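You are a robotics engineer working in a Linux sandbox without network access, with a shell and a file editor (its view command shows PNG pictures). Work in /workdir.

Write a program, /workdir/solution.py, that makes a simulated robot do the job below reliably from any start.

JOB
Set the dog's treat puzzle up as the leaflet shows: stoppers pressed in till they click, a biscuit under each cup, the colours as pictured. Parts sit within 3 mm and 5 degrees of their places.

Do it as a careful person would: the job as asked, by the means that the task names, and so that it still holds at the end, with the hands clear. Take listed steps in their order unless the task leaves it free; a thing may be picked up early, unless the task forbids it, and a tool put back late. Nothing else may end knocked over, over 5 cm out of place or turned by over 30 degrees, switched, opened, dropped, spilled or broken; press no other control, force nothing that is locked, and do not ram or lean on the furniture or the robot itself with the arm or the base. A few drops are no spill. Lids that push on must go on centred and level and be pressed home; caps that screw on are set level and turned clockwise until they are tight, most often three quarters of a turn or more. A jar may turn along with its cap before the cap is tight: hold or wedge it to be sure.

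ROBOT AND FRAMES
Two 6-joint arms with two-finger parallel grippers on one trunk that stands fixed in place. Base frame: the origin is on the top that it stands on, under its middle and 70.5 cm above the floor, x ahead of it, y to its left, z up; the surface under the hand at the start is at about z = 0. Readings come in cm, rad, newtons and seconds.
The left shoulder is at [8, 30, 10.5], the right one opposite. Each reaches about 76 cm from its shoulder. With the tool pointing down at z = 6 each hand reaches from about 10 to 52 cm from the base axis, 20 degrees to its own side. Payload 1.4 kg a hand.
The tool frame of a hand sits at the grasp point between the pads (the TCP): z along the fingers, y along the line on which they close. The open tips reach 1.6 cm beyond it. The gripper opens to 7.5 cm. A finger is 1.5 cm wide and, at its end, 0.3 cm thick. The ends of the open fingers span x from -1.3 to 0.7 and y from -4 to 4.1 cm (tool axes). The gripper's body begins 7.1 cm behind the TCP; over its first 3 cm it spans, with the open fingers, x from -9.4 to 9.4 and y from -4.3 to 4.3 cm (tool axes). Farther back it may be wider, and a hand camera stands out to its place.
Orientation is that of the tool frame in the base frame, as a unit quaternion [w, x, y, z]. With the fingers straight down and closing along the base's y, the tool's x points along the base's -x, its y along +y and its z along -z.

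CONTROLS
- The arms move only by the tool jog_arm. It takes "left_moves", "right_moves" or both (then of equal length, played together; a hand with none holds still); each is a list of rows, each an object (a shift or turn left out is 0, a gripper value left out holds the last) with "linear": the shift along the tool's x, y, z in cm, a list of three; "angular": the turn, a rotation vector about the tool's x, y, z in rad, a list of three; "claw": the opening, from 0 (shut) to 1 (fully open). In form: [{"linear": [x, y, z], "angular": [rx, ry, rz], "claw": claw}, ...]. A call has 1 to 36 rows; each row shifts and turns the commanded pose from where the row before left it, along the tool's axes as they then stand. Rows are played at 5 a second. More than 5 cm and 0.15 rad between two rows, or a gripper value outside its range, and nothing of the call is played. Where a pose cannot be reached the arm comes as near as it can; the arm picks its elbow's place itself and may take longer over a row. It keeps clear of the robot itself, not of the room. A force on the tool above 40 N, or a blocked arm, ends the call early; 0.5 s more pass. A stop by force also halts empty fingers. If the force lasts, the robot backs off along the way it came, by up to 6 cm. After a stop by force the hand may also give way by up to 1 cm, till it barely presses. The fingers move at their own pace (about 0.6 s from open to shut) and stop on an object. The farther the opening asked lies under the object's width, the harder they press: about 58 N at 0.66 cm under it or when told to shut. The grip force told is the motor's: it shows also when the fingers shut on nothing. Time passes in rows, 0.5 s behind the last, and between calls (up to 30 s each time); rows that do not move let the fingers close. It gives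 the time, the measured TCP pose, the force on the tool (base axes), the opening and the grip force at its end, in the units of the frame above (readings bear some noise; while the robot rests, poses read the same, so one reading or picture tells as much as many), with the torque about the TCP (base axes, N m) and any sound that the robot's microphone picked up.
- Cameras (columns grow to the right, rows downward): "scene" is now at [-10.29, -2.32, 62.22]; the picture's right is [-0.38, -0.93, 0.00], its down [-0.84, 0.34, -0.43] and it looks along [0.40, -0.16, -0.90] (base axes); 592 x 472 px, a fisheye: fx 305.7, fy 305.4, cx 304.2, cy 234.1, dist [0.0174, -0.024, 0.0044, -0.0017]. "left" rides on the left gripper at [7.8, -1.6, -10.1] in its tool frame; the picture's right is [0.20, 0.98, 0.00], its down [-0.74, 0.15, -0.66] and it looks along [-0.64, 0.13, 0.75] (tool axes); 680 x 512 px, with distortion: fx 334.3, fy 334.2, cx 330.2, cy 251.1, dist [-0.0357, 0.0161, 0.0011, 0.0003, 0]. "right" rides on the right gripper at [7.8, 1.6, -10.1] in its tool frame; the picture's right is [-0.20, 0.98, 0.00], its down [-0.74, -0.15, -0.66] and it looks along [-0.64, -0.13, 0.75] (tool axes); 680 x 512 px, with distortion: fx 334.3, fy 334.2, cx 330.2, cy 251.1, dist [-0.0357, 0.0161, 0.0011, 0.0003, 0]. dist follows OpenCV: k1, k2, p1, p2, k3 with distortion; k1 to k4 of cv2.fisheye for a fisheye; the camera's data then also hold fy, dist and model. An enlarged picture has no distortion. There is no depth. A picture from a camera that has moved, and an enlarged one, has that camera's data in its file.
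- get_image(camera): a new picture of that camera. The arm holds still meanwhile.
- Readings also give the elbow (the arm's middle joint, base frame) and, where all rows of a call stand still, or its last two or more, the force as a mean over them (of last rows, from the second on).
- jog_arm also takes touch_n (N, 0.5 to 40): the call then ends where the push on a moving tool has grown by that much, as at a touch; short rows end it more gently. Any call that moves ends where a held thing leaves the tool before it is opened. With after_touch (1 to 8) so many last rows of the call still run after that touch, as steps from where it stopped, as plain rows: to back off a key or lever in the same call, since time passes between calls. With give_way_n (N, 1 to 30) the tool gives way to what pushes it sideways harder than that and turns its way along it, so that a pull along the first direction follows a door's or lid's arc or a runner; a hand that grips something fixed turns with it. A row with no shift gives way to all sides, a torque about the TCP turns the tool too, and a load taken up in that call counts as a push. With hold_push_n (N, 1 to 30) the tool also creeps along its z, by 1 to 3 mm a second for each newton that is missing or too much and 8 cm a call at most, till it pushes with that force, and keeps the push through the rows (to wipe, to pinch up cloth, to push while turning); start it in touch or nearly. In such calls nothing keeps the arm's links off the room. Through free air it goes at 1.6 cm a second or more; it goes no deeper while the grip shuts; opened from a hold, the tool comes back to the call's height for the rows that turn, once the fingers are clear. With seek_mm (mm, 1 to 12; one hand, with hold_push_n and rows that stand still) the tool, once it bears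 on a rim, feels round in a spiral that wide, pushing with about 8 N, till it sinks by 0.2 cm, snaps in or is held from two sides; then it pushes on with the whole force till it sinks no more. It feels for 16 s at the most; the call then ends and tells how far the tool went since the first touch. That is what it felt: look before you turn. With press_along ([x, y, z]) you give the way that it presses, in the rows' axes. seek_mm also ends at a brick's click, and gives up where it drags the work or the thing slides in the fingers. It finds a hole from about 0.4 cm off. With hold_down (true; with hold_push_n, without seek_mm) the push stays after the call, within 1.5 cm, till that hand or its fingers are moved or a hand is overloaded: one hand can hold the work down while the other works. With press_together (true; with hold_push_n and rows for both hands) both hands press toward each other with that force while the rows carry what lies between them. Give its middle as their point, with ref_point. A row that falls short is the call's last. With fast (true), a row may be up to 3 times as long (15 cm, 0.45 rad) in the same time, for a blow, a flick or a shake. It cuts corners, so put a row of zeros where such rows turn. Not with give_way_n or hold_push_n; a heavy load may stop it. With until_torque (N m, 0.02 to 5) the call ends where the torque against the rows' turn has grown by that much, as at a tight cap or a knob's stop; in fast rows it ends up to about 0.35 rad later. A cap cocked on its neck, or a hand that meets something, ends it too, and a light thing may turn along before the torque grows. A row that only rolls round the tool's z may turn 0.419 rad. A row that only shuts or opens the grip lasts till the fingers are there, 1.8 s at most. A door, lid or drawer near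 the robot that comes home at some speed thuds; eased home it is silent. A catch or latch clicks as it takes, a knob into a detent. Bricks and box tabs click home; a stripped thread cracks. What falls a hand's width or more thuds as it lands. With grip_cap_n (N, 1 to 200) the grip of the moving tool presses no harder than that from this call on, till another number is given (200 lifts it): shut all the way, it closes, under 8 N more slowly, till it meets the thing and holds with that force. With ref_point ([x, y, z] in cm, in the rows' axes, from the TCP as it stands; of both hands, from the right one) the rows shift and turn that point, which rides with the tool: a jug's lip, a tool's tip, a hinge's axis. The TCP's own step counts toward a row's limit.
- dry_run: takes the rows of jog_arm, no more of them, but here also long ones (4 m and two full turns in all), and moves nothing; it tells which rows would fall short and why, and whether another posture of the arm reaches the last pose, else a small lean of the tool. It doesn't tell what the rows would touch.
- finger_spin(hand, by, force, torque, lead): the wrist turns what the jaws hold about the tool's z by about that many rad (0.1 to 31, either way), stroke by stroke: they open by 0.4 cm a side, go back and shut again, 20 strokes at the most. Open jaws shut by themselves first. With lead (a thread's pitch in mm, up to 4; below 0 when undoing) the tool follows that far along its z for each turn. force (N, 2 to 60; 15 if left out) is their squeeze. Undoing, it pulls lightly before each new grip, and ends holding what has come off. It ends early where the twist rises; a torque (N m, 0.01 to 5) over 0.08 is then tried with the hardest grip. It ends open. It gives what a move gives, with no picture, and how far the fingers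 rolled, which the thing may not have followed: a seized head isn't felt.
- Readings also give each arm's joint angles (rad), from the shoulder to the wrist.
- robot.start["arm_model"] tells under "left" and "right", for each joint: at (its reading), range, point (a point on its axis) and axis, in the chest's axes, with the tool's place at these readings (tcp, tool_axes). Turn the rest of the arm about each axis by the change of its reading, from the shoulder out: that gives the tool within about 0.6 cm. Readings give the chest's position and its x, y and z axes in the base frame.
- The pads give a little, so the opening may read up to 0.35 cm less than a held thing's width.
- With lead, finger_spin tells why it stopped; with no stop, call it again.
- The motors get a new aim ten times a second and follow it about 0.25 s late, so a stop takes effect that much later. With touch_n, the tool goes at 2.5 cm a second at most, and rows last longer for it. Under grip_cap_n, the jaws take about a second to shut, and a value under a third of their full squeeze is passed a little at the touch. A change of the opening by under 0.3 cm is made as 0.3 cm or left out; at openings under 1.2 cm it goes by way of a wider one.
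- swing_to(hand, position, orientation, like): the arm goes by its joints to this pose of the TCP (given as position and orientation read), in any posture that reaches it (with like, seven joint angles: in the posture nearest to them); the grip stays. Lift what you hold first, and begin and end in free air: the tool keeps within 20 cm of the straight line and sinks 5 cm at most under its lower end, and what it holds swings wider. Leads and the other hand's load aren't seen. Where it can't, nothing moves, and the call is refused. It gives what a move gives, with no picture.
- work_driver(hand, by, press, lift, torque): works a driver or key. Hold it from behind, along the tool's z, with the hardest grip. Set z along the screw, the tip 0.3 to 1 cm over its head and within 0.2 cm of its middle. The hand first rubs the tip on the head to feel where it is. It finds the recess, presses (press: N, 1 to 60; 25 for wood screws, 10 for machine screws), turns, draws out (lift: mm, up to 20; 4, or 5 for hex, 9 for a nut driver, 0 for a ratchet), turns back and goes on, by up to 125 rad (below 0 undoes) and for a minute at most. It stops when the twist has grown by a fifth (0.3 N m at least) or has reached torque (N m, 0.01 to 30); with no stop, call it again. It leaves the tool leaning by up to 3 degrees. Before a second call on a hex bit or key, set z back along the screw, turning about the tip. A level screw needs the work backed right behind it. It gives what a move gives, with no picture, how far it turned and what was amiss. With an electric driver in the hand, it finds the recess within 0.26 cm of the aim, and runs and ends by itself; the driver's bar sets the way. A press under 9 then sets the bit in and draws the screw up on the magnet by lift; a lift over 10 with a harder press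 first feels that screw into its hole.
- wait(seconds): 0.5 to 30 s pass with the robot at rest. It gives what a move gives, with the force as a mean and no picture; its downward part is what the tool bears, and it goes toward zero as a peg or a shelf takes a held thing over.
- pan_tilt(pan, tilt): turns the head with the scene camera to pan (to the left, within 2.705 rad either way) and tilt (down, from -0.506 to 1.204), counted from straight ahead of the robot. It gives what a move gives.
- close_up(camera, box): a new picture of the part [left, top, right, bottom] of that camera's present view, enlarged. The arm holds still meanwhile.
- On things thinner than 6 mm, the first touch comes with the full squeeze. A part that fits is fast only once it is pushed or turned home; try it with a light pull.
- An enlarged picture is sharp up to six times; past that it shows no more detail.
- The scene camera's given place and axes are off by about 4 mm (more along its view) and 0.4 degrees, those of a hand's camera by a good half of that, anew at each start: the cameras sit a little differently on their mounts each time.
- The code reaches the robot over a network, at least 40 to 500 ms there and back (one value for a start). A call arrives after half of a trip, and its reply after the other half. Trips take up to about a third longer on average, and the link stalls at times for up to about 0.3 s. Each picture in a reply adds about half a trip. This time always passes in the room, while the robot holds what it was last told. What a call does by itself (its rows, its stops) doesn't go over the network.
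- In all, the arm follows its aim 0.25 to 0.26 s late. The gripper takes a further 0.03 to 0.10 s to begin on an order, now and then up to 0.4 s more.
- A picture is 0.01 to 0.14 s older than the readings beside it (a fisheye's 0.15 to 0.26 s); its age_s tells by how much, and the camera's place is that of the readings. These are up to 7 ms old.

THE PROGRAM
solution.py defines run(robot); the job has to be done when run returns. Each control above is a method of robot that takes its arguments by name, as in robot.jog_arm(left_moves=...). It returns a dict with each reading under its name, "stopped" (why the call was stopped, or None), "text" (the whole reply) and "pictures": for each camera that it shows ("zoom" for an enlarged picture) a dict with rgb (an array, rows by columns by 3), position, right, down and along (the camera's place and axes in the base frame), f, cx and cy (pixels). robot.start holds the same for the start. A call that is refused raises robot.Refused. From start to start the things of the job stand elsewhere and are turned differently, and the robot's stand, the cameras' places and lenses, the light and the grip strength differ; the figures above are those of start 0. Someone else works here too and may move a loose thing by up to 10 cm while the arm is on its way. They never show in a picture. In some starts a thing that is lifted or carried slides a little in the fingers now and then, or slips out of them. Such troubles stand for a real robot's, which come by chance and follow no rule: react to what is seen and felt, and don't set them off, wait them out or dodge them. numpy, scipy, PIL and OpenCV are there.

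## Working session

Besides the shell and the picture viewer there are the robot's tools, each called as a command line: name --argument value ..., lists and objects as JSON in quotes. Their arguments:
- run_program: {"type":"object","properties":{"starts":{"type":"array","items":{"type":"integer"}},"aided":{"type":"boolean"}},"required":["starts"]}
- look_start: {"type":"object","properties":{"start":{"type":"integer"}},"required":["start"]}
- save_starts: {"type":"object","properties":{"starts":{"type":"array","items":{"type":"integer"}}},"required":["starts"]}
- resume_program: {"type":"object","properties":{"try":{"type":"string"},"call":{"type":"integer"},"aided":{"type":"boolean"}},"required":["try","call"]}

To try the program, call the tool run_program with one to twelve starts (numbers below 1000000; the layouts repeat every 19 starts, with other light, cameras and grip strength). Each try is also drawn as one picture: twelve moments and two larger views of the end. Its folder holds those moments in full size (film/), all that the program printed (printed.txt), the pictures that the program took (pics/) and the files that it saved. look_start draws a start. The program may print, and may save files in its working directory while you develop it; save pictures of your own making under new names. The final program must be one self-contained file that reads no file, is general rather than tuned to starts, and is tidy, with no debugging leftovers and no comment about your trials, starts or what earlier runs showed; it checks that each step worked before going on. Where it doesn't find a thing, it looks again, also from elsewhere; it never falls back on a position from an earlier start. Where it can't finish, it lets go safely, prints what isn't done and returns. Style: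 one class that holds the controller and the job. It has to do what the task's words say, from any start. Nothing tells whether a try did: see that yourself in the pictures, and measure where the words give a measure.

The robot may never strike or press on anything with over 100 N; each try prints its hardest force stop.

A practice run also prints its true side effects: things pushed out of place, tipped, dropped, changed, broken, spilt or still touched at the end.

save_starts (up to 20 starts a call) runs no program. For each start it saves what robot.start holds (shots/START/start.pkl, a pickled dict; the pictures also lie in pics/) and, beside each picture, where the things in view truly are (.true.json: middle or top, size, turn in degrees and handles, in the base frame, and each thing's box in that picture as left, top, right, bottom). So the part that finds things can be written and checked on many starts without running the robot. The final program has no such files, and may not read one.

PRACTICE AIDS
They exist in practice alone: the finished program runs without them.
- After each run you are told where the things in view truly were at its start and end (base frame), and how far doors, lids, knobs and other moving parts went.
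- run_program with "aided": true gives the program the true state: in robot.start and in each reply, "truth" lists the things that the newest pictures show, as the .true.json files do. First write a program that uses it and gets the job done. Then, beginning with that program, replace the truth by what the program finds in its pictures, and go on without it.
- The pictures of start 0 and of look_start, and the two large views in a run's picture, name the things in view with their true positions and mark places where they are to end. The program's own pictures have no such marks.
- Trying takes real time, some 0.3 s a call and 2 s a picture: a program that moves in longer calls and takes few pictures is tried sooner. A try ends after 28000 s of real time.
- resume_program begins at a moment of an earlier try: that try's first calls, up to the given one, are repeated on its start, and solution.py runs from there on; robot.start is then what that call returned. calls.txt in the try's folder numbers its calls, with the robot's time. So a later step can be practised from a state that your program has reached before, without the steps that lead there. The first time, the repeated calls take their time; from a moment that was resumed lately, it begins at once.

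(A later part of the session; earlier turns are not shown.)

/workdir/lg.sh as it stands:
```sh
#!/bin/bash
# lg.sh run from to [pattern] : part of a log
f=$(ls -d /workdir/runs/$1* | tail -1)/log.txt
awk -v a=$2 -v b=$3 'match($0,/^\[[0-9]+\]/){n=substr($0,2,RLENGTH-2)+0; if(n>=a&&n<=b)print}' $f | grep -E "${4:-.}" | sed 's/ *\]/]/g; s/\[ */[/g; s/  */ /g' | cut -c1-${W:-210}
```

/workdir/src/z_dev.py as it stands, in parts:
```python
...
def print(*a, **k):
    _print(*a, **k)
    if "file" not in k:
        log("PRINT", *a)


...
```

resume_program --try "022_start3" --call 256

```text
start 3: the program ran to its end; ended at 516 s after 6 calls; force stops 0; side effects: tp biscuit1 broken; picture: runs/032_start3/film.png
truly, at the start (base frame, cm): puzzle board middle [30.3, -8.6, 1.2], turned -89.0 degrees; puzzle upright middle [36.9, -32.7, 7.6], turned -90.0 degrees; puzzle upright middle [36.9, -40.2, 7.6], turned -90.0 degrees; puzzle upright middle [36.9, -47.7, 7.6], turned -90.0 degrees; treat bottle middle [26.9, -34.0, 4.7], turned -90.0 degrees; treat bottle middle [26.9, -46.4, 4.7], turned -90.0 degrees; dog biscuit middle [24.7, 35.0, 1.3], turned -93.0 degrees; hiding cup middle [35.7, 25.5, 3.3], turned -93.0 degrees; dog biscuit middle [24.4, 28.8, 1.3], turned -93.0 degrees; hiding cup middle [35.3, 17.2, 3.3], turned -93.0 degrees; dog biscuit middle [24.1, 22.6, 1.3], turned -93.0 degrees; hiding cup middle [36.1, 33.8, 3.3], turned -93.0 degrees; bottle stopper middle [22.0, 15.1, 1.4], turned -93.0 degrees; bottle stopper middle [29.1, 12.3, 1.4], turned -93.0 degrees; upright tray middle [31.7, -40.2, 1.0], turned -90.0 degrees; treat tray middle [29.6, 23.3, 0.6], turned -93.0 degrees
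truly, at the end (base frame, cm): puzzle board middle [30.3, -8.6, 1.2], turned -89.0 degrees; puzzle upright middle [35.2, -0.3, 8.0], turned -89.0 degrees; puzzle upright middle [35.3, -8.6, 8.0], turned -89.0 degrees; puzzle upright middle [35.4, -16.9, 8.0], turned -89.0 degrees; treat bottle middle [35.3, -4.4, 10.8], turned 91.0 degrees; treat bottle middle [35.4, -12.6, 10.8], turned 91.0 degrees; dog biscuit middle [24.7, 35.0, 1.3], turned -93.0 degrees; hiding cup middle [35.7, 25.5, 3.3], turned -93.0 degrees; dog biscuit middle [730.0, 1000.0, -6069.6], turned -93.0 degrees; hiding cup middle [35.3, 17.2, 3.3], turned -93.0 degrees; dog biscuit middle [25.3, -17.0, 2.4], turned -168.0 degrees; hiding cup middle [36.1, 33.8, 3.3], turned -93.0 degrees; bottle stopper middle [35.4, -12.6, 15.3], turned -91.0 degrees; bottle stopper middle [35.3, -4.4, 15.3], turned -137.0 degrees; treat tray middle [29.6, 23.3, 0.6], turned -93.0 degrees; coffee mill middle [29.0, -72.0, 8.3], turned -90.0 degrees
open 511.2 [23.96, 28.7, 2.54] 3.95 0.0 None None
2.9 512.6 [23.96, 28.7, 2.53] 2.88 1.5 None None
up 514.1 [23.2, 28.36, 4.09] 2.88 1.4 None None
4 515.9 [23.3, 28.39, 4.24] 0.44 0.1 crash None
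```

```bash
cd /workdir && cat > solution.py <<'EOF'
def run(robot):
    def go(gap, cap):
        return robot.jog_arm(left_moves=[{"claw": gap / 7.5}, {}, {}], grip_cap_n=cap)
    r = robot.jog_arm(left_moves=[{"linear": [0, 0, 0.5]}, {}])
    print(r["left_position"])
    for first in (4.9, 4.0, 3.9, 3.8, 3.7, 3.6, 3.5, 3.4):
        go(4.5, 200)
        a = go(first, 200)
        r = go(0, 5)
        print(first, a["left_finger_gap"], a["left_gripper_force"], "->", r["left_finger_gap"], r["left_gripper_force"], round(r["time_s"] - a["time_s"], 1), r.get("heard"))
        if r.get("heard"):
            return
    for cap in (9, 16, 22, 28, 32, 36, 40, 45, 50, 60):
        r = go(0, cap)
        print(cap, r["left_finger_gap"], r["left_gripper_force"], r.get("heard"))
        if r.get("heard"):
            break
EOF
```

```text
(no output)
```

resume_program --try "022_start3" --call 256

```text
start 3: the program ran to its end; ended at 521 s after 7 calls; force stops 0; side effects: tp biscuit1 broken; bit~0/2 is still touched; picture: runs/033_start3/film.png
truly, at the start (base frame, cm): puzzle board middle [30.3, -8.6, 1.2], turned -89.0 degrees; puzzle upright middle [36.9, -32.7, 7.6], turned -90.0 degrees; puzzle upright middle [36.9, -40.2, 7.6], turned -90.0 degrees; puzzle upright middle [36.9, -47.7, 7.6], turned -90.0 degrees; treat bottle middle [26.9, -34.0, 4.7], turned -90.0 degrees; treat bottle middle [26.9, -46.4, 4.7], turned -90.0 degrees; dog biscuit middle [24.7, 35.0, 1.3], turned -93.0 degrees; hiding cup middle [35.7, 25.5, 3.3], turned -93.0 degrees; dog biscuit middle [24.4, 28.8, 1.3], turned -93.0 degrees; hiding cup middle [35.3, 17.2, 3.3], turned -93.0 degrees; dog biscuit middle [24.1, 22.6, 1.3], turned -93.0 degrees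; hiding cup middle [36.1, 33.8, 3.3], turned -93.0 degrees; bottle stopper middle [22.0, 15.1, 1.4], turned -93.0 degrees; bottle stopper middle [29.1, 12.3, 1.4], turned -93.0 degrees; upright tray middle [31.7, -40.2, 1.0], turned -90.0 degrees; treat tray middle [29.6, 23.3, 0.6], turned -93.0 degrees
truly, at the end (base frame, cm): puzzle board middle [30.3, -8.6, 1.2], turned -89.0 degrees; puzzle upright middle [35.2, -0.3, 8.0], turned -89.0 degrees; puzzle upright middle [35.3, -8.6, 8.0], turned -89.0 degrees; puzzle upright middle [35.4, -16.9, 8.0], turned -89.0 degrees; treat bottle middle [35.3, -4.4, 10.8], turned 91.0 degrees; treat bottle middle [35.4, -12.6, 10.8], turned 91.0 degrees; dog biscuit middle [24.7, 35.0, 1.3], turned -93.0 degrees; hiding cup middle [35.7, 25.5, 3.3], turned -93.0 degrees; dog biscuit middle [730.0, 1000.0, -6069.6], turned -93.0 degrees; hiding cup middle [35.3, 17.2, 3.3], turned -93.0 degrees; dog biscuit middle [25.3, -17.0, 2.4], turned -168.0 degrees; hiding cup middle [36.1, 33.8, 3.3], turned -93.0 degrees; bottle stopper middle [35.4, -12.6, 15.3], turned -91.0 degrees; bottle stopper middle [35.3, -4.4, 15.3], turned -137.0 degrees; treat tray middle [29.6, 23.3, 0.6], turned -93.0 degrees; coffee mill middle [29.0, -72.0, 8.3], turned -90.0 degrees
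[24.1, 28.79, 2.31]
4.9 4.85 0.0 -> 2.83 4.6 2.4 None
4.0 4.03 0.1 -> 2.1 0.0 1.8 crash
```

```bash
cd /workdir && cat > solution.py <<'EOF'
import numpy as np
def run(robot):
    def go(gap, cap, n=1):
        return robot.jog_arm(left_moves=[{"claw": gap / 7.5}] + [{}] * n, grip_cap_n=cap)["left_finger_gap"]
    for start, cap in ((4.0, 200), (3.45, 200), (3.45, 5), (3.45, 12)):
        out = []
        for gap in np.arange(3.05, 2.70, -0.02):
            go(4.5, 200, 0)
            a = go(start, 200, 0)
            out.append("%.2f:%.2f>%.2f" % (gap, a, go(gap, cap)))
        print(start, cap, *out)
EOF
```

```text
(no output)
```

resume_program --try "022_start3" --call 251

```text
start 3: the program ran to its end; ended at 729 s after 216 calls; force stops 0; side effects: none; picture: runs/034_start3/film.png
truly, at the start (base frame, cm): puzzle board middle [30.3, -8.6, 1.2], turned -89.0 degrees; puzzle upright middle [36.9, -32.7, 7.6], turned -90.0 degrees; puzzle upright middle [36.9, -40.2, 7.6], turned -90.0 degrees; puzzle upright middle [36.9, -47.7, 7.6], turned -90.0 degrees; treat bottle middle [26.9, -34.0, 4.7], turned -90.0 degrees; treat bottle middle [26.9, -46.4, 4.7], turned -90.0 degrees; dog biscuit middle [24.7, 35.0, 1.3], turned -93.0 degrees; hiding cup middle [35.7, 25.5, 3.3], turned -93.0 degrees; dog biscuit middle [24.4, 28.8, 1.3], turned -93.0 degrees; hiding cup middle [35.3, 17.2, 3.3], turned -93.0 degrees; dog biscuit middle [24.1, 22.6, 1.3], turned -93.0 degrees; hiding cup middle [36.1, 33.8, 3.3], turned -93.0 degrees; bottle stopper middle [22.0, 15.1, 1.4], turned -93.0 degrees; bottle stopper middle [29.1, 12.3, 1.4], turned -93.0 degrees; upright tray middle [31.7, -40.2, 1.0], turned -90.0 degrees; treat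 tray middle [29.6, 23.3, 0.6], turned -93.0 degrees
truly, at the end (base frame, cm): puzzle board middle [30.3, -8.6, 1.2], turned -89.0 degrees; puzzle upright middle [35.2, -0.3, 8.0], turned -89.0 degrees; puzzle upright middle [35.3, -8.6, 8.0], turned -89.0 degrees; puzzle upright middle [35.4, -16.9, 8.0], turned -89.0 degrees; treat bottle middle [35.3, -4.4, 10.8], turned 91.0 degrees; treat bottle middle [35.4, -12.6, 10.8], turned 91.0 degrees; dog biscuit middle [24.7, 35.0, 1.3], turned -93.0 degrees; hiding cup middle [35.7, 25.5, 3.3], turned -93.0 degrees; dog biscuit middle [24.4, 28.8, 1.3], turned -93.0 degrees; hiding cup middle [35.3, 17.2, 3.3], turned -93.0 degrees; dog biscuit middle [25.3, -17.0, 2.4], turned -168.0 degrees; hiding cup middle [36.1, 33.8, 3.3], turned -93.0 degrees; bottle stopper middle [35.4, -12.6, 15.3], turned -91.0 degrees; bottle stopper middle [35.3, -4.4, 15.3], turned -137.0 degrees; treat tray middle [29.6, 23.3, 0.6], turned -93.0 degrees; coffee mill middle [29.0, -72.0, 8.3], turned -90.0 degrees
4.0 200 3.05:3.95>3.04 3.03:3.95>3.04 3.01:3.95>3.04 2.99:3.95>2.94 2.97:3.95>2.94 2.95:3.95>2.94 2.93:3.95>2.94 2.91:3.95>2.94 2.89:3.95>2.86 2.87:3.95>2.86 2.85:3.95>2.86 2.83:3.95>2.86 2.81:3.95>2.86 2.79:3.95>2.75 2.77:3.95>2.75 2.75:3.95>2.75 2.73:3.95>2.75 2.71:3.95>2.75
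3.45 200 3.05:3.44>3.04 3.03:3.44>3.04 3.01:3.44>3.04 2.99:3.44>2.94 2.97:3.44>2.94 2.95:3.44>2.94 2.93:3.44>2.94 2.91:3.44>2.94 2.89:3.44>2.86 2.87:3.44>2.86 2.85:3.44>2.86 2.83:3.44>2.86 2.81:3.44>2.86 2.79:3.44>2.75 2.77:3.44>2.75 2.75:3.44>2.75 2.73:3.44>2.75 2.71:3.44>2.75
3.45 5 3.05:3.44>3.15 3.03:3.44>3.15 3.01:3.44>3.04 2.99:3.44>3.04 2.97:3.44>2.86 2.95:3.44>2.86 2.93:3.44>3.04 2.91:3.44>2.86 2.89:3.44>2.86 2.87:3.44>2.86 2.85:3.44>2.86 2.83:3.46>2.86 2.81:3.46>2.86 2.79:3.46>2.75 2.77:3.46>2.75 2.75:3.46>2.86 2.73:3.46>2.86 2.71:3.46>2.56
3.45 12 3.05:3.46>3.15 3.03:3.46>3.15 3.01:3.46>3.15 2.99:3.46>3.15 2.97:3.46>2.86 2.95:3.46>2.86 2.93:3.46>2.86 2.91:3.46>3.07 2.89:3.46>2.86 2.87:3.46>2.86 2.85:3.46>2.86 2.83:3.46>2.86 2.81:3.46>2.75 2.79:3.46>2.86 2.77:3.46>2.86 2.75:3.46>2.88 2.73:3.46>2.88 2.71:3.46>2.88
```

```bash
cd /workdir && cat > solution.py <<'EOF'
import numpy as np
def run(robot):
    def go(gap, cap, n=1):
        return robot.jog_arm(left_moves=[{"claw": gap / 7.5}] + [{}] * n, grip_cap_n=cap)
    for gap in np.arange(2.915, 2.60, -0.015):
        out = []
        for start in (4.05, 3.35, 3.35):
            go(4.5, 200, 0)
            go(start, 200, 0)
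            r = go(gap, 200, 2)
            out.append((r["left_finger_gap"], r["left_gripper_force"]))
            if r.get("heard"):
                print("%.3f" % gap, out, "CRASH")
                return
        print("%.3f" % gap, out)
EOF
```

```text
(no output)
```

resume_program --try "022_start3" --call 235

```text
start 3: the program ran to its end; ended at 544 s after 60 calls; force stops 0; side effects: tp biscuit2 broken; picture: runs/035_start3/film.png
truly, at the start (base frame, cm): puzzle board middle [30.3, -8.6, 1.2], turned -89.0 degrees; puzzle upright middle [36.9, -32.7, 7.6], turned -90.0 degrees; puzzle upright middle [36.9, -40.2, 7.6], turned -90.0 degrees; puzzle upright middle [36.9, -47.7, 7.6], turned -90.0 degrees; treat bottle middle [26.9, -34.0, 4.7], turned -90.0 degrees; treat bottle middle [26.9, -46.4, 4.7], turned -90.0 degrees; dog biscuit middle [24.7, 35.0, 1.3], turned -93.0 degrees; hiding cup middle [35.7, 25.5, 3.3], turned -93.0 degrees; dog biscuit middle [24.4, 28.8, 1.3], turned -93.0 degrees; hiding cup middle [35.3, 17.2, 3.3], turned -93.0 degrees; dog biscuit middle [24.1, 22.6, 1.3], turned -93.0 degrees; hiding cup middle [36.1, 33.8, 3.3], turned -93.0 degrees; bottle stopper middle [22.0, 15.1, 1.4], turned -93.0 degrees; bottle stopper middle [29.1, 12.3, 1.4], turned -93.0 degrees; upright tray middle [31.7, -40.2, 1.0], turned -90.0 degrees; treat tray middle [29.6, 23.3, 0.6], turned -93.0 degrees
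truly, at the end (base frame, cm): puzzle board middle [30.3, -8.6, 1.2], turned -89.0 degrees; puzzle upright middle [35.2, -0.3, 8.0], turned -89.0 degrees; puzzle upright middle [35.3, -8.6, 8.0], turned -89.0 degrees; puzzle upright middle [35.4, -16.9, 8.0], turned -89.0 degrees; treat bottle middle [35.3, -4.4, 10.8], turned 91.0 degrees; treat bottle middle [35.4, -12.6, 10.8], turned 91.0 degrees; dog biscuit middle [24.7, 35.0, 1.3], turned -93.0 degrees; hiding cup middle [35.7, 25.5, 3.3], turned -93.0 degrees; dog biscuit middle [24.4, 28.8, 1.3], turned -93.0 degrees; hiding cup middle [35.3, 17.2, 3.3], turned -93.0 degrees; dog biscuit middle [830.0, 1000.0, -6069.6], turned -93.0 degrees; hiding cup middle [36.1, 33.8, 3.3], turned -93.0 degrees; bottle stopper middle [35.4, -12.6, 15.3], turned -91.0 degrees; bottle stopper middle [35.3, -4.4, 15.3], turned -137.0 degrees; treat tray middle [29.6, 23.3, 0.6], turned -93.0 degrees; coffee mill middle [29.0, -72.0, 8.3], turned -90.0 degrees
2.915 [(2.9, 0.9), (2.9, 0.7), (2.9, 0.2)]
2.900 [(2.9, 0.0), (2.9, 0.0), (2.9, 0.1)]
2.885 [(2.9, 0.2), (2.9, 0.0), (2.9, 0.1)]
2.870 [(2.9, 0.2), (2.9, 0.0), (2.9, 0.1)]
2.855 [(2.9, 0.0), (2.9, 0.0), (2.9, 0.0)]
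2.840 [(2.88, 3.5), (2.9, 1.2), (2.9, 0.8)]
2.825 [(2.86, 3.8), (2.83, 0.0)] CRASH
```

```bash
cd /workdir && cat > solution.py <<'EOF'
import numpy as np
def run(robot):
    def go(gap, cap, n=1):
        return robot.jog_arm(left_moves=[{"claw": gap / 7.5}] + [{}] * n, grip_cap_n=cap)
    for start, gap, cap in (3.05, 2.87, 200), (3.05, 2.87, 5), (3.05, 2.87, 2), (3.05, 2.87, 12), (3.05, 2.83, 5), (3.05, 2.76, 5), (3.05, 2.76, 2), (3.05, 0, 2):
        out = []
        for _ in range(5):
            go(4.05, 200, 0)
            a = go(start, 200, 0)
            r = go(gap, cap, 2)
            out.append((a["left_finger_gap"], r["left_finger_gap"], r["left_gripper_force"]))
            if r.get("heard"):
                print(start, gap, cap, out, "CRASH")
                return
        print(start, gap, cap, out)
EOF
```

```text
(no output)
```

resume_program --try "022_start3" --call 256

```text
start 3: the program ran to its end; ended at 575 s after 63 calls; force stops 0; side effects: tp biscuit1 broken; picture: runs/036_start3/film.png
truly, at the start (base frame, cm): puzzle board middle [30.3, -8.6, 1.2], turned -89.0 degrees; puzzle upright middle [36.9, -32.7, 7.6], turned -90.0 degrees; puzzle upright middle [36.9, -40.2, 7.6], turned -90.0 degrees; puzzle upright middle [36.9, -47.7, 7.6], turned -90.0 degrees; treat bottle middle [26.9, -34.0, 4.7], turned -90.0 degrees; treat bottle middle [26.9, -46.4, 4.7], turned -90.0 degrees; dog biscuit middle [24.7, 35.0, 1.3], turned -93.0 degrees; hiding cup middle [35.7, 25.5, 3.3], turned -93.0 degrees; dog biscuit middle [24.4, 28.8, 1.3], turned -93.0 degrees; hiding cup middle [35.3, 17.2, 3.3], turned -93.0 degrees; dog biscuit middle [24.1, 22.6, 1.3], turned -93.0 degrees; hiding cup middle [36.1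, 33.8, 3.3], turned -93.0 degrees; bottle stopper middle [22.0, 15.1, 1.4], turned -93.0 degrees; bottle stopper middle [29.1, 12.3, 1.4], turned -93.0 degrees; upright tray middle [31.7, -40.2, 1.0], turned -90.0 degrees; treat tray middle [29.6, 23.3, 0.6], turned -93.0 degrees
truly, at the end (base frame, cm): puzzle board middle [30.3, -8.6, 1.2], turned -89.0 degrees; puzzle upright middle [35.2, -0.3, 8.0], turned -89.0 degrees; puzzle upright middle [35.3, -8.6, 8.0], turned -89.0 degrees; puzzle upright middle [35.4, -16.9, 8.0], turned -89.0 degrees; treat bottle middle [35.3, -4.4, 10.8], turned 91.0 degrees; treat bottle middle [35.4, -12.6, 10.8], turned 91.0 degrees; dog biscuit middle [24.7, 35.0, 1.3], turned -93.0 degrees; hiding cup middle [35.7, 25.5, 3.3], turned -93.0 degrees; dog biscuit middle [730.0, 1000.0, -6069.6], turned -93.0 degrees; hiding cup middle [35.3, 17.2, 3.3], turned -93.0 degrees; dog biscuit middle [25.3, -17.0, 2.4], turned -168.0 degrees; hiding cup middle [36.1, 33.8, 3.3], turned -93.0 degrees; bottle stopper middle [35.4, -12.6, 15.3], turned -91.0 degrees; bottle stopper middle [35.3, -4.4, 15.3], turned -137.0 degrees; treat tray middle [29.6, 23.3, 0.6], turned -93.0 degrees; coffee mill middle [29.0, -72.0, 8.3], turned -90.0 degrees
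3.05 2.87 200 [(3.04, 2.86, 5.6), (3.04, 2.86, 5.3), (3.04, 2.86, 5.2), (3.04, 2.86, 5.7), (3.04, 2.86, 5.1)]
3.05 2.87 5 [(3.04, 2.83, 10.2), (3.02, 2.83, 11.1), (3.02, 2.83, 11.3), (3.02, 2.83, 11.3), (3.02, 2.83, 11.5)]
3.05 2.87 2 [(3.02, 2.86, 6.3), (3.04, 2.86, 5.8), (3.04, 2.83, 10.1), (3.02, 2.83, 11.1), (3.02, 2.83, 11.2)]
3.05 2.87 12 [(3.02, 3.02, 0.0), (3.02, 3.02, 0.0), (3.02, 3.02, 0.1), (3.02, 3.02, 0.0), (3.02, 3.02, 0.0)]
3.05 2.83 5 [(3.02, 2.88, 0.0)] CRASH
```

```bash
cd /workdir && cat > solution.py <<'EOF'
import numpy as np
def run(robot):
    def go(*gaps):
        return robot.jog_arm(left_moves=[{"claw": gap / 7.5} if gap else {} for gap in gaps] + [{}] * 2, grip_cap_n=200)
    for start, gap in (3.15, 2.97), (3.05, 2.87), (3.08, 2.88), (3.08, 2.86), (3.05, 2.85), (3.05, 2.89), (3.05, 2.87), (3.05, 2.87):
        out = []
        for i in range(6):
            if i < 3:
                go(4.05, 0, start)
                r = go(gap)
            else:
                r = go(4.05, 0, start, 0, gap)
            out.append((r["left_finger_gap"], r["left_gripper_force"]))
            if r.get("heard"):
                print(start, gap, out, "CRASH")
                return
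        print(start, gap, out)
    for z in -0.5, -0.5, 0.2, -0.2, 0.2:
        r = robot.jog_arm(left_moves=[{"linear": [0, 0, z]}] * 4)
        print(r["left_finger_gap"], r["left_gripper_force"], r.get("heard"))
    r = robot.wait(seconds=20)
    print(r["left_finger_gap"], r["left_gripper_force"], r.get("heard"))
EOF
```

```text
(no output)
```

resume_program --try "022_start3" --call 256

```text
start 3: the program ran to its end; ended at 669 s after 78 calls; force stops 0; side effects: tp biscuit1 is still touched; picture: runs/037_start3/film.png
truly, at the start (base frame, cm): puzzle board middle [30.3, -8.6, 1.2], turned -89.0 degrees; puzzle upright middle [36.9, -32.7, 7.6], turned -90.0 degrees; puzzle upright middle [36.9, -40.2, 7.6], turned -90.0 degrees; puzzle upright middle [36.9, -47.7, 7.6], turned -90.0 degrees; treat bottle middle [26.9, -34.0, 4.7], turned -90.0 degrees; treat bottle middle [26.9, -46.4, 4.7], turned -90.0 degrees; dog biscuit middle [24.7, 35.0, 1.3], turned -93.0 degrees; hiding cup middle [35.7, 25.5, 3.3], turned -93.0 degrees; dog biscuit middle [24.4, 28.8, 1.3], turned -93.0 degrees; hiding cup middle [35.3, 17.2, 3.3], turned -93.0 degrees; dog biscuit middle [24.1, 22.6, 1.3], turned -93.0 degrees; hiding cup middle [36.1, 33.8, 3.3], turned -93.0 degrees; bottle stopper middle [22.0, 15.1, 1.4], turned -93.0 degrees; bottle stopper middle [29.1, 12.3, 1.4], turned -93.0 degrees; upright tray middle [31.7, -40.2, 1.0], turned -90.0 degrees; treat tray middle [29.6, 23.3, 0.6], turned -93.0 degrees
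truly, at the end (base frame, cm): puzzle board middle [30.3, -8.6, 1.2], turned -89.0 degrees; puzzle upright middle [35.2, -0.3, 8.0], turned -89.0 degrees; puzzle upright middle [35.3, -8.6, 8.0], turned -89.0 degrees; puzzle upright middle [35.4, -16.9, 8.0], turned -89.0 degrees; treat bottle middle [35.3, -4.4, 10.8], turned 91.0 degrees; treat bottle middle [35.4, -12.6, 10.8], turned 91.0 degrees; dog biscuit middle [24.7, 35.0, 1.3], turned -93.0 degrees; hiding cup middle [35.7, 25.5, 3.3], turned -93.0 degrees; dog biscuit middle [23.2, 28.2, 4.2], turned -93.0 degrees; hiding cup middle [35.3, 17.2, 3.3], turned -93.0 degrees; dog biscuit middle [25.3, -17.0, 2.4], turned -168.0 degrees; hiding cup middle [36.1, 33.8, 3.3], turned -93.0 degrees; bottle stopper middle [35.4, -12.6, 15.3], turned -91.0 degrees; bottle stopper middle [35.3, -4.4, 15.3], turned -137.0 degrees; treat tray middle [29.6, 23.3, 0.6], turned -93.0 degrees; coffee mill middle [29.0, -72.0, 8.3], turned -90.0 degrees
3.15 2.97 [(2.88, 1.5), (2.9, 0.4), (2.9, 0.3), (2.9, 0.0), (2.9, 0.4), (2.9, 0.2)]
3.05 2.87 [(2.88, 3.8), (2.86, 4.7), (2.86, 5.2), (2.86, 5.6), (2.86, 5.5), (2.86, 6.0)]
3.08 2.88 [(3.04, 0.0), (3.04, 0.1), (3.04, 0.0), (3.04, 0.0), (3.04, 0.0), (3.04, 0.2)]
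3.08 2.86 [(2.86, 5.9), (2.86, 5.5), (2.86, 5.8), (2.86, 5.0), (2.86, 5.8), (2.86, 6.0)]
3.05 2.85 [(2.86, 6.2), (2.86, 5.4), (2.86, 6.0), (2.86, 6.1), (2.86, 5.3), (2.86, 6.1)]
3.05 2.89 [(3.04, 0.1), (3.04, 0.0), (3.04, 0.2), (3.04, 0.1), (3.04, 0.2), (3.04, 0.0)]
3.05 2.87 [(2.86, 5.6), (2.86, 5.7), (2.86, 5.7), (2.86, 5.1), (2.86, 5.6), (2.86, 5.7)]
3.05 2.87 [(2.86, 5.6), (2.86, 5.4), (2.86, 5.3), (2.86, 5.6), (2.86, 5.4), (2.86, 5.7)]
2.86 5.4 None
2.86 5.4 None
2.86 5.3 None
2.86 5.6 None
2.86 5.6 None
2.86 5.7 None
```

```bash
cd /workdir && cat > solution.py <<'EOF'
def run(robot):
    hand = min(("left", "right"), key=lambda h: robot.start[h + "_position"][2])
    for cap in (30, 40, 50, 60, 200):
        r = robot.jog_arm(**{hand + "_moves": [{"claw": 0}, {}, {}]}, grip_cap_n=cap)
        print(cap, r[hand + "_finger_gap"], r[hand + "_gripper_force"], r.get("heard"))
    r = robot.jog_arm(**{hand + "_moves": [{"claw": 0.8}, {}, {"claw": 0}, {}, {}]})
    print(r[hand + "_finger_gap"], r[hand + "_gripper_force"], r.get("heard"))
    robot.wait(seconds=10)
    robot.jog_arm(**{hand + "_moves": [{"claw": 0.8}, {}]})
EOF
```

```text
(no output)
```

resume_program --try "022_start3" --call 131

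```text
start 3: the program ran to its end; ended at 295 s after 8 calls; force stops 0; side effects: none; picture: runs/038_start3/film.png
truly, at the start (base frame, cm): puzzle board middle [30.3, -8.6, 1.2], turned -89.0 degrees; puzzle upright middle [36.9, -32.7, 7.6], turned -90.0 degrees; puzzle upright middle [36.9, -40.2, 7.6], turned -90.0 degrees; puzzle upright middle [36.9, -47.7, 7.6], turned -90.0 degrees; treat bottle middle [26.9, -34.0, 4.7], turned -90.0 degrees; treat bottle middle [26.9, -46.4, 4.7], turned -90.0 degrees; dog biscuit middle [24.7, 35.0, 1.3], turned -93.0 degrees; hiding cup middle [35.7, 25.5, 3.3], turned -93.0 degrees; dog biscuit middle [24.4, 28.8, 1.3], turned -93.0 degrees; hiding cup middle [35.3, 17.2, 3.3], turned -93.0 degrees; dog biscuit middle [24.1, 22.6, 1.3], turned -93.0 degrees; hiding cup middle [36.1, 33.8, 3.3], turned -93.0 degrees; bottle stopper middle [22.0, 15.1, 1.4], turned -93.0 degrees; bottle stopper middle [29.1, 12.3, 1.4], turned -93.0 degrees; upright tray middle [31.7, -40.2, 1.0], turned -90.0 degrees; treat tray middle [29.6, 23.3, 0.6], turned -93.0 degrees
truly, at the end (base frame, cm): puzzle board middle [30.3, -8.6, 1.2], turned -89.0 degrees; puzzle upright middle [35.2, -0.3, 8.0], turned -89.0 degrees; puzzle upright middle [35.3, -8.6, 8.0], turned -89.0 degrees; puzzle upright middle [35.4, -16.9, 8.0], turned -89.0 degrees; treat bottle middle [27.1, -34.1, 4.7], turned -90.0 degrees; treat bottle middle [26.9, -46.4, 4.7], turned -90.0 degrees; dog biscuit middle [24.7, 35.0, 1.3], turned -93.0 degrees; hiding cup middle [35.7, 25.5, 3.3], turned -93.0 degrees; dog biscuit middle [24.4, 28.8, 1.3], turned -93.0 degrees; hiding cup middle [35.3, 17.2, 3.3], turned -93.0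 degrees; dog biscuit middle [24.1, 22.6, 1.3], turned -93.0 degrees; hiding cup middle [36.1, 33.8, 3.3], turned -93.0 degrees; bottle stopper middle [22.0, 15.1, 1.4], turned -93.0 degrees; bottle stopper middle [29.1, 12.3, 1.4], turned -93.0 degrees; upright tray middle [31.7, -40.2, 1.0], turned -90.0 degrees; coffee pad middle [40.0, -62.5, 1.8], turned 0.0 degrees
truly, parts that move: coffee mill drawer slides from 0 (shut) to 75 (open) mm: 0 at the start, 0 to 0 on the way, 0 at the end
30 4.12 27.5 None
40 4.12 33.2 None
50 4.12 44.5 None
60 4.12 55.5 None
200 4.09 55.5 None
4.09 55.5 None
```

resume_program --try "022_start4" --call 296

```text
refused: call: 1 to 101 in that try
```

resume_program --try "022_start5" --call 296

```text
start 5: the program ran to its end; ended at 584 s after 8 calls; force stops 0; side effects: none; picture: runs/039_start5/film.png
truly, at the start (base frame, cm): puzzle board middle [30.8, -10.2, 1.2], turned -92.0 degrees; puzzle upright middle [36.0, -34.5, 7.6], turned -88.0 degrees; puzzle upright middle [36.2, -42.0, 7.6], turned -88.0 degrees; puzzle upright middle [36.4, -49.5, 7.6], turned -88.0 degrees; treat bottle middle [26.0, -36.0, 4.7], turned -88.0 degrees; treat bottle middle [26.4, -48.5, 4.7], turned -88.0 degrees; dog biscuit middle [22.5, 36.6, 1.3], turned -83.0 degrees; hiding cup middle [35.0, 29.0, 3.3], turned -83.0 degrees; dog biscuit middle [23.2, 30.5, 1.3], turned -83.0 degrees; hiding cup middle [35.9, 20.7, 3.3], turned -83.0 degrees; dog biscuit middle [23.9, 24.3, 1.3], turned -83.0 degrees; hiding cup middle [34.0, 37.2, 3.3], turned -83.0 degrees; bottle stopper middle [23.1, 16.5, 1.4], turned -83.0 degrees; bottle stopper middle [30.5, 14.9, 1.4], turned -83.0 degrees; treat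 tray middle [29.3, 25.8, 0.6], turned -83.0 degrees; treat puzzle leaflet middle [54.0, 18.0, 13.3], turned -90.0 degrees
truly, at the end (base frame, cm): puzzle board middle [30.8, -10.2, 1.2], turned -92.0 degrees; puzzle upright middle [36.1, -2.1, 8.0], turned -92.0 degrees; puzzle upright middle [35.8, -10.4, 8.0], turned -91.0 degrees; puzzle upright middle [35.5, -18.7, 8.0], turned -91.0 degrees; treat bottle middle [36.0, -6.2, 10.8], turned 88.0 degrees; treat bottle middle [35.7, -14.6, 10.8], turned 88.0 degrees; dog biscuit middle [26.1, -1.7, 2.4], turned -160.0 degrees; hiding cup middle [35.0, 29.0, 3.3], turned -83.0 degrees; dog biscuit middle [25.6, -10.0, 2.4], turned 139.0 degrees; hiding cup middle [35.9, 20.7, 3.3], turned -83.0 degrees; dog biscuit middle [25.7, -18.3, 2.4], turned -146.0 degrees; hiding cup middle [34.0, 37.3, 3.3], turned -83.0 degrees; bottle stopper middle [35.6, -14.6, 15.3], turned -85.0 degrees; bottle stopper middle [36.0, -6.2, 15.3], turned -85.0 degrees; treat tray middle [29.3, 25.8, 0.6], turned -83.0 degrees; treat puzzle leaflet middle [54.0, 18.0, 13.3], turned -90.0 degrees
truly, parts that move: coffee mill drawer slides from 0 (shut) to 75 (open) mm: 0 at the start, 0 to 0 on the way, 0 at the end
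30 2.31 26.8 None
40 2.28 32.8 None
50 2.28 44.0 None
60 2.28 55.3 None
200 2.28 55.3 None
2.28 56.1 None
```

```bash
cd /workdir && ./lg.sh 022_start4 0 101 'fit (upright|bottle)|PRINT|STEP|PLAN' | head -90; grep -h CONFIRM runs/022_start[35]/log.txt runs/02[01]*/log.txt | sed 's/  */ /g'
```

```text
[10] fit upright share 0.15 sight 1.00 col 0.82 at [11.48 26.03 0.47] yaw 11.1 tilt 0.3 d [-0.08 -0.4 0.07 -0.18 0.21 1.11]
[10] fit upright share 0.20 sight 1.00 col 0.84 at [18.87 5.78 0.44] yaw -2.2 tilt 0.9 d [-0.1 0.02 0.04 0.93 0.16 -2.18]
[10] fit upright share 0.13 sight 1.00 col 0.77 at [34.46 45.36 0.37] yaw 62.1 tilt 0.1 d [0.28 -0.18 -0.03 -0. -0.06 2.15]
[10] fit upright share 0.13 sight 1.00 col 0.83 at [10.87 24.86 0.39] yaw -70.9 tilt 0.1 d [0.09 0.38 -0.01 -0.07 -0.12 -0.9]
[10] fit upright share 0.14 sight 1.00 col 0.84 at [26.81 10.73 0.34] yaw -20.4 tilt 0.3 d [0.04 0.29 -0.06 -0.12 -0.22 -0.39]
[10] fit bottle share 0.17 sight 1.00 col 0.35 at [44.26 25.73 6.96] yaw 19.0 tilt 0.2 d [-0.06 0.08 -0.1 0.16 -0.01 -1.]
[10] fit bottle share 0.11 sight 1.00 col 0.78 at [35.71 46.23 7.01] yaw -66.5 tilt 0.2 d [-0.42 0.3 -0.05 -0.1 -0.14 3.54]
[10] fit bottle share 0.19 sight 1.00 col 0.06 at [40.25 36.82 7.1] yaw 0.3 tilt 0.4 d [-0.17 0.25 0.04 -0.31 -0.24 0.27]
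[10] fit bottle share 0.20 sight 0.88 col 0.16 at [45.01 40.25 7.08] yaw -92.9 tilt 0.1 d [-0.09 -0.22 0.02 -0.09 -0.07 -2.88]
[10] fit bottle share 0.10 sight 1.00 col 0.69 at [38. 48.73 6.99] yaw -54.8 tilt 0.2 d [0.31 0.46 -0.07 -0.13 -0.13 -4.78]
[12] fit upright share 0.65 sight 1.00 col 0.96 at [36.65 -29.3 0.42] yaw -2.8 tilt 0.1 d [-0.26 0.04 0.02 -0.06 0.02 -2.81]
[12] fit upright share 0.57 sight 1.00 col 0.94 at [36.33 -36.84 0.4] yaw -2.8 tilt 0.1 d [0.2 -0.09 0. -0.1 -0.03 -2.78]
[12] fit upright share 0.29 sight 1.00 col 0.97 at [38.39 -30.37 0.32] yaw -56.1 tilt 0.1 d [-0.47 0.14 -0.08 -0.1 -0. 3.9]
[12] fit upright share 0.41 sight 1.00 col 0.97 at [34.77 -28.5 0.4] yaw -46.7 tilt 0.1 d [-0.19 0.06 0. -0.1 0.06 3.25]
[12] fit upright share 0.39 sight 1.00 col 0.84 at [37.4 -37.53 0.52] yaw -0.9 tilt 0.7 d [-0.68 0.39 0.12 0.34 0.58 -0.92]
[12] fit upright share 0.37 sight 1.00 col 0.91 at [34.51 -35.77 0.54] yaw -60.5 tilt 0.2 d [0.33 -0.19 0.14 -0.02 0.18 -0.51]
[12] fit upright share 0.33 sight 1.00 col 0.90 at [40.2 -31.02 0.36] yaw 1.6 tilt 0.1 d [-0.61 0.27 -0.04 -0.05 -0.06 1.59]
[12] fit bottle share 0.77 sight 1.00 col 0.90 at [26.25 -29.91 7.38] yaw -2.9 tilt 0.8 d [-0.13 0.21 0.32 -0.5 -0.61 -2.9]
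[12] fit bottle share 0.11 sight 1.00 col 0.24 at [23.35 -27.83 7.23] yaw -80.5 tilt 0.1 d [0.09 0.34 0.17 0.1 -0.06 -0.55]
[12] fit bottle share 0.20 sight 1.00 col 0.68 at [39.42 -47.4 7.] yaw 48.1 tilt 0.0 d [-0.61 0.27 -0.06 0.04 -0.01 -1.92]
[12] fit bottle share 0.25 sight 1.00 col 0.71 at [42.72 -49.93 7.08] yaw 47.6 tilt 0.1 d [0.74 -0.31 0.02 -0.07 0.09 -2.4]
[12] fit bottle share 0.16 sight 0.41 col 0.00 at [41.49 -39.86 6.98] yaw 65.0 tilt 0.2 d [-0.1 0.4 -0.08 -0.07 0.16 4.98]
[12] fit bottle share 0.17 sight 1.00 col 0.15 at [29.62 -32.3 7.21] yaw -67.9 tilt 0.0 d [-0.27 0.16 0.15 -0.01 -0.02 2.07]
[14] fit upright share 0.72 sight 0.57 col 0.82 at [37.19 -29.26 0.39] yaw -1.9 tilt 0.2 d [-0.11 0.08 -0.01 -0.15 -0.14 -1.89]
[14] fit upright share 0.49 sight 0.57 col 0.44 at [39.16 -30.47 0.4] yaw -61.4 tilt 0.1 d [-0.09 0.04 0. 0.08 0.02 -1.35]
[14] fit upright share 0.35 sight 0.59 col 0.98 at [35.91 -28.62 0.43] yaw -59.8 tilt 0.0 d [0.56 -0.45 0.03 0.02 -0.02 0.19]
[14] fit upright share 0.22 sight 0.63 col 0.18 at [40.93 -31.59 0.35] yaw -66.8 tilt 0.1 d [-0.27 0.09 -0.05 0. -0.13 3.16]
[14] fit upright share 0.26 sight 0.97 col 0.97 at [33.93 -27.16 0.44] yaw -61.3 tilt 0.0 d [0.53 -0.16 0.04 -0.02 -0.02 -1.28]
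[14] fit bottle share 0.65 sight 0.32 col 0.00 at [27.02 -29.96 6.99] yaw -10.4 tilt 0.2 d [0.25 -0.23 -0.07 -0.18 -0.13 -0.43]
[14] fit bottle share 0.31 sight 0.39 col 0.00 at [48.73 5.09 7.02] yaw -21.3 tilt 0.1 d [0.9 -0.28 -0.04 0.05 -0.07 -1.28]
[14] fit bottle share 0.21 sight 0.93 col 0.63 at [42.72 -0.66 7.05] yaw -33.1 tilt 0.6 d [-0.43 -0.18 -0.01 0.61 0. -3.11]
[14] fit bottle share 0.16 sight 0.90 col 0.71 at [41.37 4.42 7.06] yaw 30.6 tilt 0.1 d [0.17 -0.17 -0. 0.14 -0.02 0.64]
[14] fit bottle share 0.44 sight 0.47 col 0.00 at [40.66 -31.7 6.97] yaw 67.8 tilt 0.1 d [-0.54 -0.02 -0.09 0.05 -0.05 7.83]
[36] fit bottle share 0.68 sight 0.96 col 0.94 at [26.15 -42.28 7.2] yaw -2.7 tilt 1.1 d [0.16 -0.07 0.14 -1.04 -0.21 -2.72]
[36] fit bottle share 0.49 sight 0.28 col 0.00 at [45.05 -26.88 7.12] yaw -90.0 tilt 0.5 d [-0.05 -0.27 0.06 -0.44 -0.12 -0.]
[36] fit bottle share 0.31 sight 0.37 col 0.00 at [47.55 -26.04 7.33] yaw 42.4 tilt 0.3 d [-0.28 -0.21 0.27 -0.3 -0.08 2.37]
[36] fit bottle share 0.26 sight 1.00 col 0.71 at [43.77 -47.84 6.9] yaw 70.4 tilt 0.4 d [0.62 -0.17 -0.16 -0.38 0.11 0.42]
[36] fit bottle share 0.06 sight 0.56 col 0.40 at [44.79 -29.93 7.16] yaw -32.8 tilt 0.1 d [-0.31 -0.59 0.1 -0.06 0.08 -2.81]
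[43] STEP upright [5. 8.3 0.9]
[43] PLAN upright [37.19 -29.26 0.39] right yaw -2 lean 22 0.2s
[46] fit upright share 0.69 sight 0.60 col 0.92 at [36.75 -29.12 0.58] yaw -3.0 tilt 0.5 d [-0.44 0.13 0.19 -0.29 0.47 -1.09]
[49] fit upright share 0.70 sight 0.59 col 0.00 at [37.23 -29.27 0.46] yaw -2.6 tilt 0.6 d [0.48 -0.15 -0.12 0. -0.76 0.34]
[49] fit upright share 0.62 sight 0.44 col 0.00 at [37.15 -29.57 0.45] yaw -20.0 tilt 0.4 d [-0.47 0.24 0.05 -0.45 0.01 0.]
[49] fit upright share 0.49 sight 0.99 col 0.97 at [35.59 -29.1 0.76] yaw -12.1 tilt 0.4 d [-0.08 -0.06 0.36 -0.27 0.23 -2.07]
[49] fit upright share 0.62 sight 0.43 col 0.02 at [40.18 -30.17 0.16] yaw -28.5 tilt 0.4 d [0.22 0.04 -0.24 -0.33 0.22 1.55]
[49] fit upright share 0.20 sight 0.21 col 0.32 at [36.34 -38.49 0.33] yaw -52.6 tilt 0.1 d [-0.5 0.3 -0.07 0.06 -0.08 -2.55]
[49] fit upright share 0.32 sight 0.18 col 0.24 at [42.24 -30.9 0.21] yaw -32.8 tilt 0.1 d [-0.84 0.09 -0.19 -0.06 -0.03 7.23]
[49] PRINT Setback: the upright has moved
[56] fit upright share 0.17 sight 1.00 col 0.85 at [10.77 25.12 0.34] yaw -90.3 tilt 0.2 d [-0.01 -0.14 -0.06 -0.16 -0.12 -0.32]
[56] fit upright share 0.12 sight 1.00 col 0.82 at [12.21 27.51 0.42] yaw 29.1 tilt 0.2 d [0.65 0.3 0.02 -0.14 -0.17 -0.91]
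[56] fit upright share 0.19 sight 1.00 col 0.84 at [18.93 5.78 0.39] yaw -2.3 tilt 1.0 d [-0.04 0.02 -0.01 0.95 0.11 -2.26]
[56] fit upright share 0.12 sight 1.00 col 0.76 at [34.55 45.39 0.45] yaw 58.9 tilt 0.0 d [0.37 0.24 0.05 0.02 -0.01 -1.1]
[56] fit upright share 0.13 sight 1.00 col 0.80 at [26.94 10.97 0.42] yaw -10.5 tilt 0.1 d [0.17 0.53 0.02 -0.04 0.09 -0.46]
[56] fit bottle share 0.16 sight 0.97 col 0.31 at [44.58 25.73 6.99] yaw 18.8 tilt 0.2 d [0.26 0.08 -0.07 0.15 0.02 -1.16]
[56] fit bottle share 0.12 sight 1.00 col 0.77 at [36. 46. 7.03] yaw -71.3 tilt 0.2 d [-0.13 0.07 -0.03 -0.16 0.11 -1.32]
[56] fit bottle share 0.13 sight 1.00 col 0.48 at [41.52 20.13 6.98] yaw 27.7 tilt 0.1 d [-0.07 -0.06 -0.08 -0.09 -0.01 -2.28]
[56] fit bottle share 0.19 sight 1.00 col 0.06 at [40.26 36.84 7.12] yaw 0.4 tilt 0.6 d [-0.16 0.27 0.06 -0.48 -0.36 0.37]
[56] fit bottle share 0.20 sight 0.88 col 0.16 at [45. 40.24 7.11] yaw -92.9 tilt 0.0 d [-0.1 -0.23 0.05 0.04 0.01 -2.91]
[58] fit upright share 0.63 sight 1.00 col 0.96 at [36.64 -29.3 0.44] yaw -2.8 tilt 0.1 d [-0.27 0.04 0.04 -0.08 -0.03 -2.79]
[58] fit upright share 0.58 sight 1.00 col 0.93 at [36.5 -36.97 0.26] yaw -2.4 tilt 0.3 d [-0.02 0.17 -0.14 -0.22 -0.17 -2.44]
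[58] fit upright share 0.28 sight 1.00 col 0.96 at [38.77 -30.55 0.45] yaw -57.2 tilt 0.2 d [-0.09 -0.04 0.05 0.1 0.19 2.83]
[58] fit upright share 0.39 sight 1.00 col 0.97 at [34.98 -28.59 0.46] yaw -47.0 tilt 0.1 d [0.02 -0.03 0.06 -0.05 0.07 2.95]
[58] fit upright share 0.38 sight 1.00 col 0.90 at [34.53 -35.78 0.49] yaw -60.5 tilt 0.1 d [0.35 -0.2 0.09 -0.11 0.08 -0.51]
[58] fit upright share 0.33 sight 1.00 col 0.90 at [40.1 -30.98 0.44] yaw 1.5 tilt 0.0 d [-0.71 0.31 0.04 -0.03 0. 1.46]
[58] fit upright share 0.38 sight 1.00 col 0.91 at [38. -38.04 0.28] yaw -66.0 tilt 0.1 d [-0.47 0.27 -0.12 -0.11 0.06 -6.02]
[58] fit bottle share 0.77 sight 1.00 col 0.92 at [26.25 -29.91 7.39] yaw -2.8 tilt 0.8 d [-0.13 0.21 0.33 -0.46 -0.6 -2.85]
[58] fit bottle share 0.12 sight 1.00 col 0.38 at [23.41 -27.88 7.16] yaw -79.4 tilt 0.2 d [-0.24 0.29 0.1 0.15 -0.19 0.63]
[58] fit bottle share 0.25 sight 1.00 col 0.72 at [42.25 -49.56 6.78] yaw 46.7 tilt 0.1 d [0.66 -0.72 -0.28 -0.08 0.04 6.68]
[58] fit bottle share 0.17 sight 1.00 col 0.20 at [29.53 -32.27 6.96] yaw -80.0 tilt 0.1 d [0.03 0.19 -0.1 0.11 -0.08 0.02]
[58] fit bottle share 0.23 sight 0.47 col 0.00 at [41.57 -40.04 6.98] yaw 59.5 tilt 0.1 d [-0.02 0.22 -0.08 -0.11 0.09 -0.51]
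[58] fit bottle share 0.19 sight 1.00 col 0.68 at [39.66 -47.57 6.93] yaw 61.0 tilt 0.0 d [0.02 -0.29 -0.13 0. 0.04 0.95]
[60] fit upright share 0.71 sight 0.57 col 0.82 at [37.27 -29.29 0.34] yaw -2.3 tilt 0.3 d [-0.03 0.05 -0.06 -0.19 -0.18 -2.27]
[60] fit upright share 0.45 sight 0.58 col 0.41 at [39.47 -30.79 0.37] yaw -67.6 tilt 0.2 d [0.22 -0.28 -0.03 -0.05 -0.16 2.4]
[60] fit upright share 0.36 sight 0.60 col 0.97 at [35.67 -28.39 0.32] yaw -55.8 tilt 0.2 d [0.32 -0.22 -0.08 -0.13 -0.09 4.16]
[60] fit upright share 0.22 sight 0.62 col 0.18 at [40.78 -31.55 0.45] yaw -69.3 tilt 0.1 d [-0.42 0.13 0.05 0.11 0.1 0.74]
[60] fit bottle share 0.80 sight 0.34 col 0.00 at [26.93 -29.89 7.12] yaw -2.7 tilt 0.3 d [0.16 -0.16 0.06 -0.23 -0.12 7.34]
[60] fit bottle share 0.34 sight 0.40 col 0.00 at [48.77 5.09 6.95] yaw -23.2 tilt 0.1 d [0.94 -0.28 -0.11 0.08 -0.03 -3.17]
[60] fit bottle share 0.24 sight 1.00 col 0.66 at [45.13 -0.56 7.13] yaw -31.6 tilt 0.8 d [0.03 -0.08 0.07 0.79 0.04 -1.64]
[60] fit bottle share 0.18 sight 0.90 col 0.71 at [41.69 4.42 6.9] yaw 33.5 tilt 0.4 d [0.49 -0.17 -0.16 0.37 0.04 3.49]
[62] fit bottle share 0.71 sight 0.99 col 0.97 at [26.15 -42.28 7.18] yaw -2.7 tilt 1.1 d [0.16 -0.07 0.12 -1.04 -0.4 -2.74]
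[62] fit bottle share 0.49 sight 0.30 col 0.00 at [44.83 -27. 7.1] yaw -90.0 tilt 0.5 d [-0.27 -0.39 0.04 -0.44 -0.12 0.]
[62] fit bottle share 0.12 sight 0.32 col 0.00 at [43.26 -27.21 7.06] yaw -70.0 tilt 0.2 d [0.5 -0.21 0. -0.17 -0.07 0.]
[62] fit bottle share 0.33 sight 0.36 col 0.00 at [47.88 -25.97 7.06] yaw 44.7 tilt 0.4 d [0.05 -0.14 0. -0.37 -0.09 4.67]
[62] fit bottle share 0.26 sight 1.00 col 0.73 at [43.67 -47.82 6.9] yaw 70.2 tilt 0.4 d [0.52 -0.15 -0.16 -0.38 0.15 0.19]
[69] PLAN upright [36.64 -29.3 0.44] right yaw -3 lean 22 0.2s
[72] fit upright share 0.72 sight 1.00 col 0.95 at [37.01 -29.11 0.5] yaw -2.7 tilt 0.5 d [0.36 0.18 0.06 -0.34 -0.2 0.04]
[75] fit upright share 0.71 sight 0.97 col 0.00 at [37.19 -29.24 0.47] yaw -2.7 tilt 0.6 d [0.19 -0.12 -0.03 -0.04 -0.17 0.09]
[75] fit upright share 0.63 sight 0.41 col 0.00 at [37.59 -29.55 0.28] yaw -18.8 tilt 0.4 d [0.11 0.25 -0.12 -0.34 -0.13 1.19]
[75] fit upright share 0.10 sight 0.27 col 0.14 at [39.78 -30.59 0.34] yaw -27.1 tilt 0.0 d [-0.05 -0.39 -0.06 -0.04 0. 2.89]
[75] fit upright share 0.45 sight 0.93 col 0.98 at [35.88 -29.1 -0.01] yaw -10.1 tilt 0.5 d [0.34 -0.07 -0.41 -0.47 -0.24 -0.09]
[57] CONFIRM upright [-0.5 0.02 -0.02 -0.23 -0.66 -0.83]
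[94] CONFIRM upright [-0.02 -0.03 0.01 0.01 -0.08 0.09]
[124] CONFIRM upright [ 0.08 -0. -0.33 -0.04 -1.27 -0.1 ]
[144] CONFIRM bottle [ 0.03 -0.03 0.09 1.07 0.44 -0.11]
[170] CONFIRM bottle [-0.04 -0.09 0.1 1.4 -1.01 -0.49]
[197] CONFIRM stopper [ 0. -0.07 0.06 0.1 0.72 0. ]
[226] CONFIRM stopper [ 0.03 0.09 -0.05 -1. 0.24 -0.01]
[249] CONFIRM biscuit [-0.1 -0.08 -0.02 0.23 0.46 -0. ]
[302] CONFIRM biscuit [ 0.01 -0.03 -0.05 0.28 0.43 -0. ]
[60] CONFIRM upright [ 0.05 -0.03 -0. -0.08 -0.26 0.21]
[104] CONFIRM upright [ 0.07 -0.03 0.02 -0.06 -0.39 0.56]
[126] CONFIRM upright [ 0.03 -0. 0.02 -0.03 -0.35 0.36]
[147] CONFIRM bottle [-0.01 -0.06 0.13 1.67 -0.87 0.29]
[176] CONFIRM bottle [-0.07 -0.14 0.07 1.78 0.29 -0.05]
[201] CONFIRM stopper [ 0.03 0.05 0. -0.52 0.23 0.01]
[225] CONFIRM stopper [ 0.02 0.01 0.05 -0.79 0.29 0. ]
[248] CONFIRM biscuit [ 0.18 0.08 -0.01 -0.49 0.54 -0. ]
[270] CONFIRM biscuit [-0.27 -0.02 -0.06 -0.13 0.5 -0. ]
[289] CONFIRM biscuit [-0.06 0.05 -0.04 0.1 0.53 0. ]
[308] CONFIRM blue cup [ 0.02 0.06 -0.03 0.11 0.71 -0. ]
[327] CONFIRM yellow cup [-0.05 0.06 -0.03 0.16 0.35 -0. ]
[352] CONFIRM red cup [-0.1 0.03 -0.03 0.31 0.06 -0. ]
[265] CONFIRM biscuit [-0.08 -0.05 -0.38 0.77 0.39 -0. ]
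[286] CONFIRM biscuit [ 0.06 0.02 -0.38 0.55 -0.03 -0. ]
[307] CONFIRM biscuit [-0.04 0.02 -0.36 0.55 0.38 -0. ]
[356] CONFIRM blue cup [-0.07 -0.01 -0.07 0.31 0.19 -0. ]
[379] CONFIRM yellow cup [-0. 0.05 -0.04 0.02 0.12 -0. ]
[398] CONFIRM red cup [-0.15 0.09 -0.01 0.74 0.25 -0. ]
```

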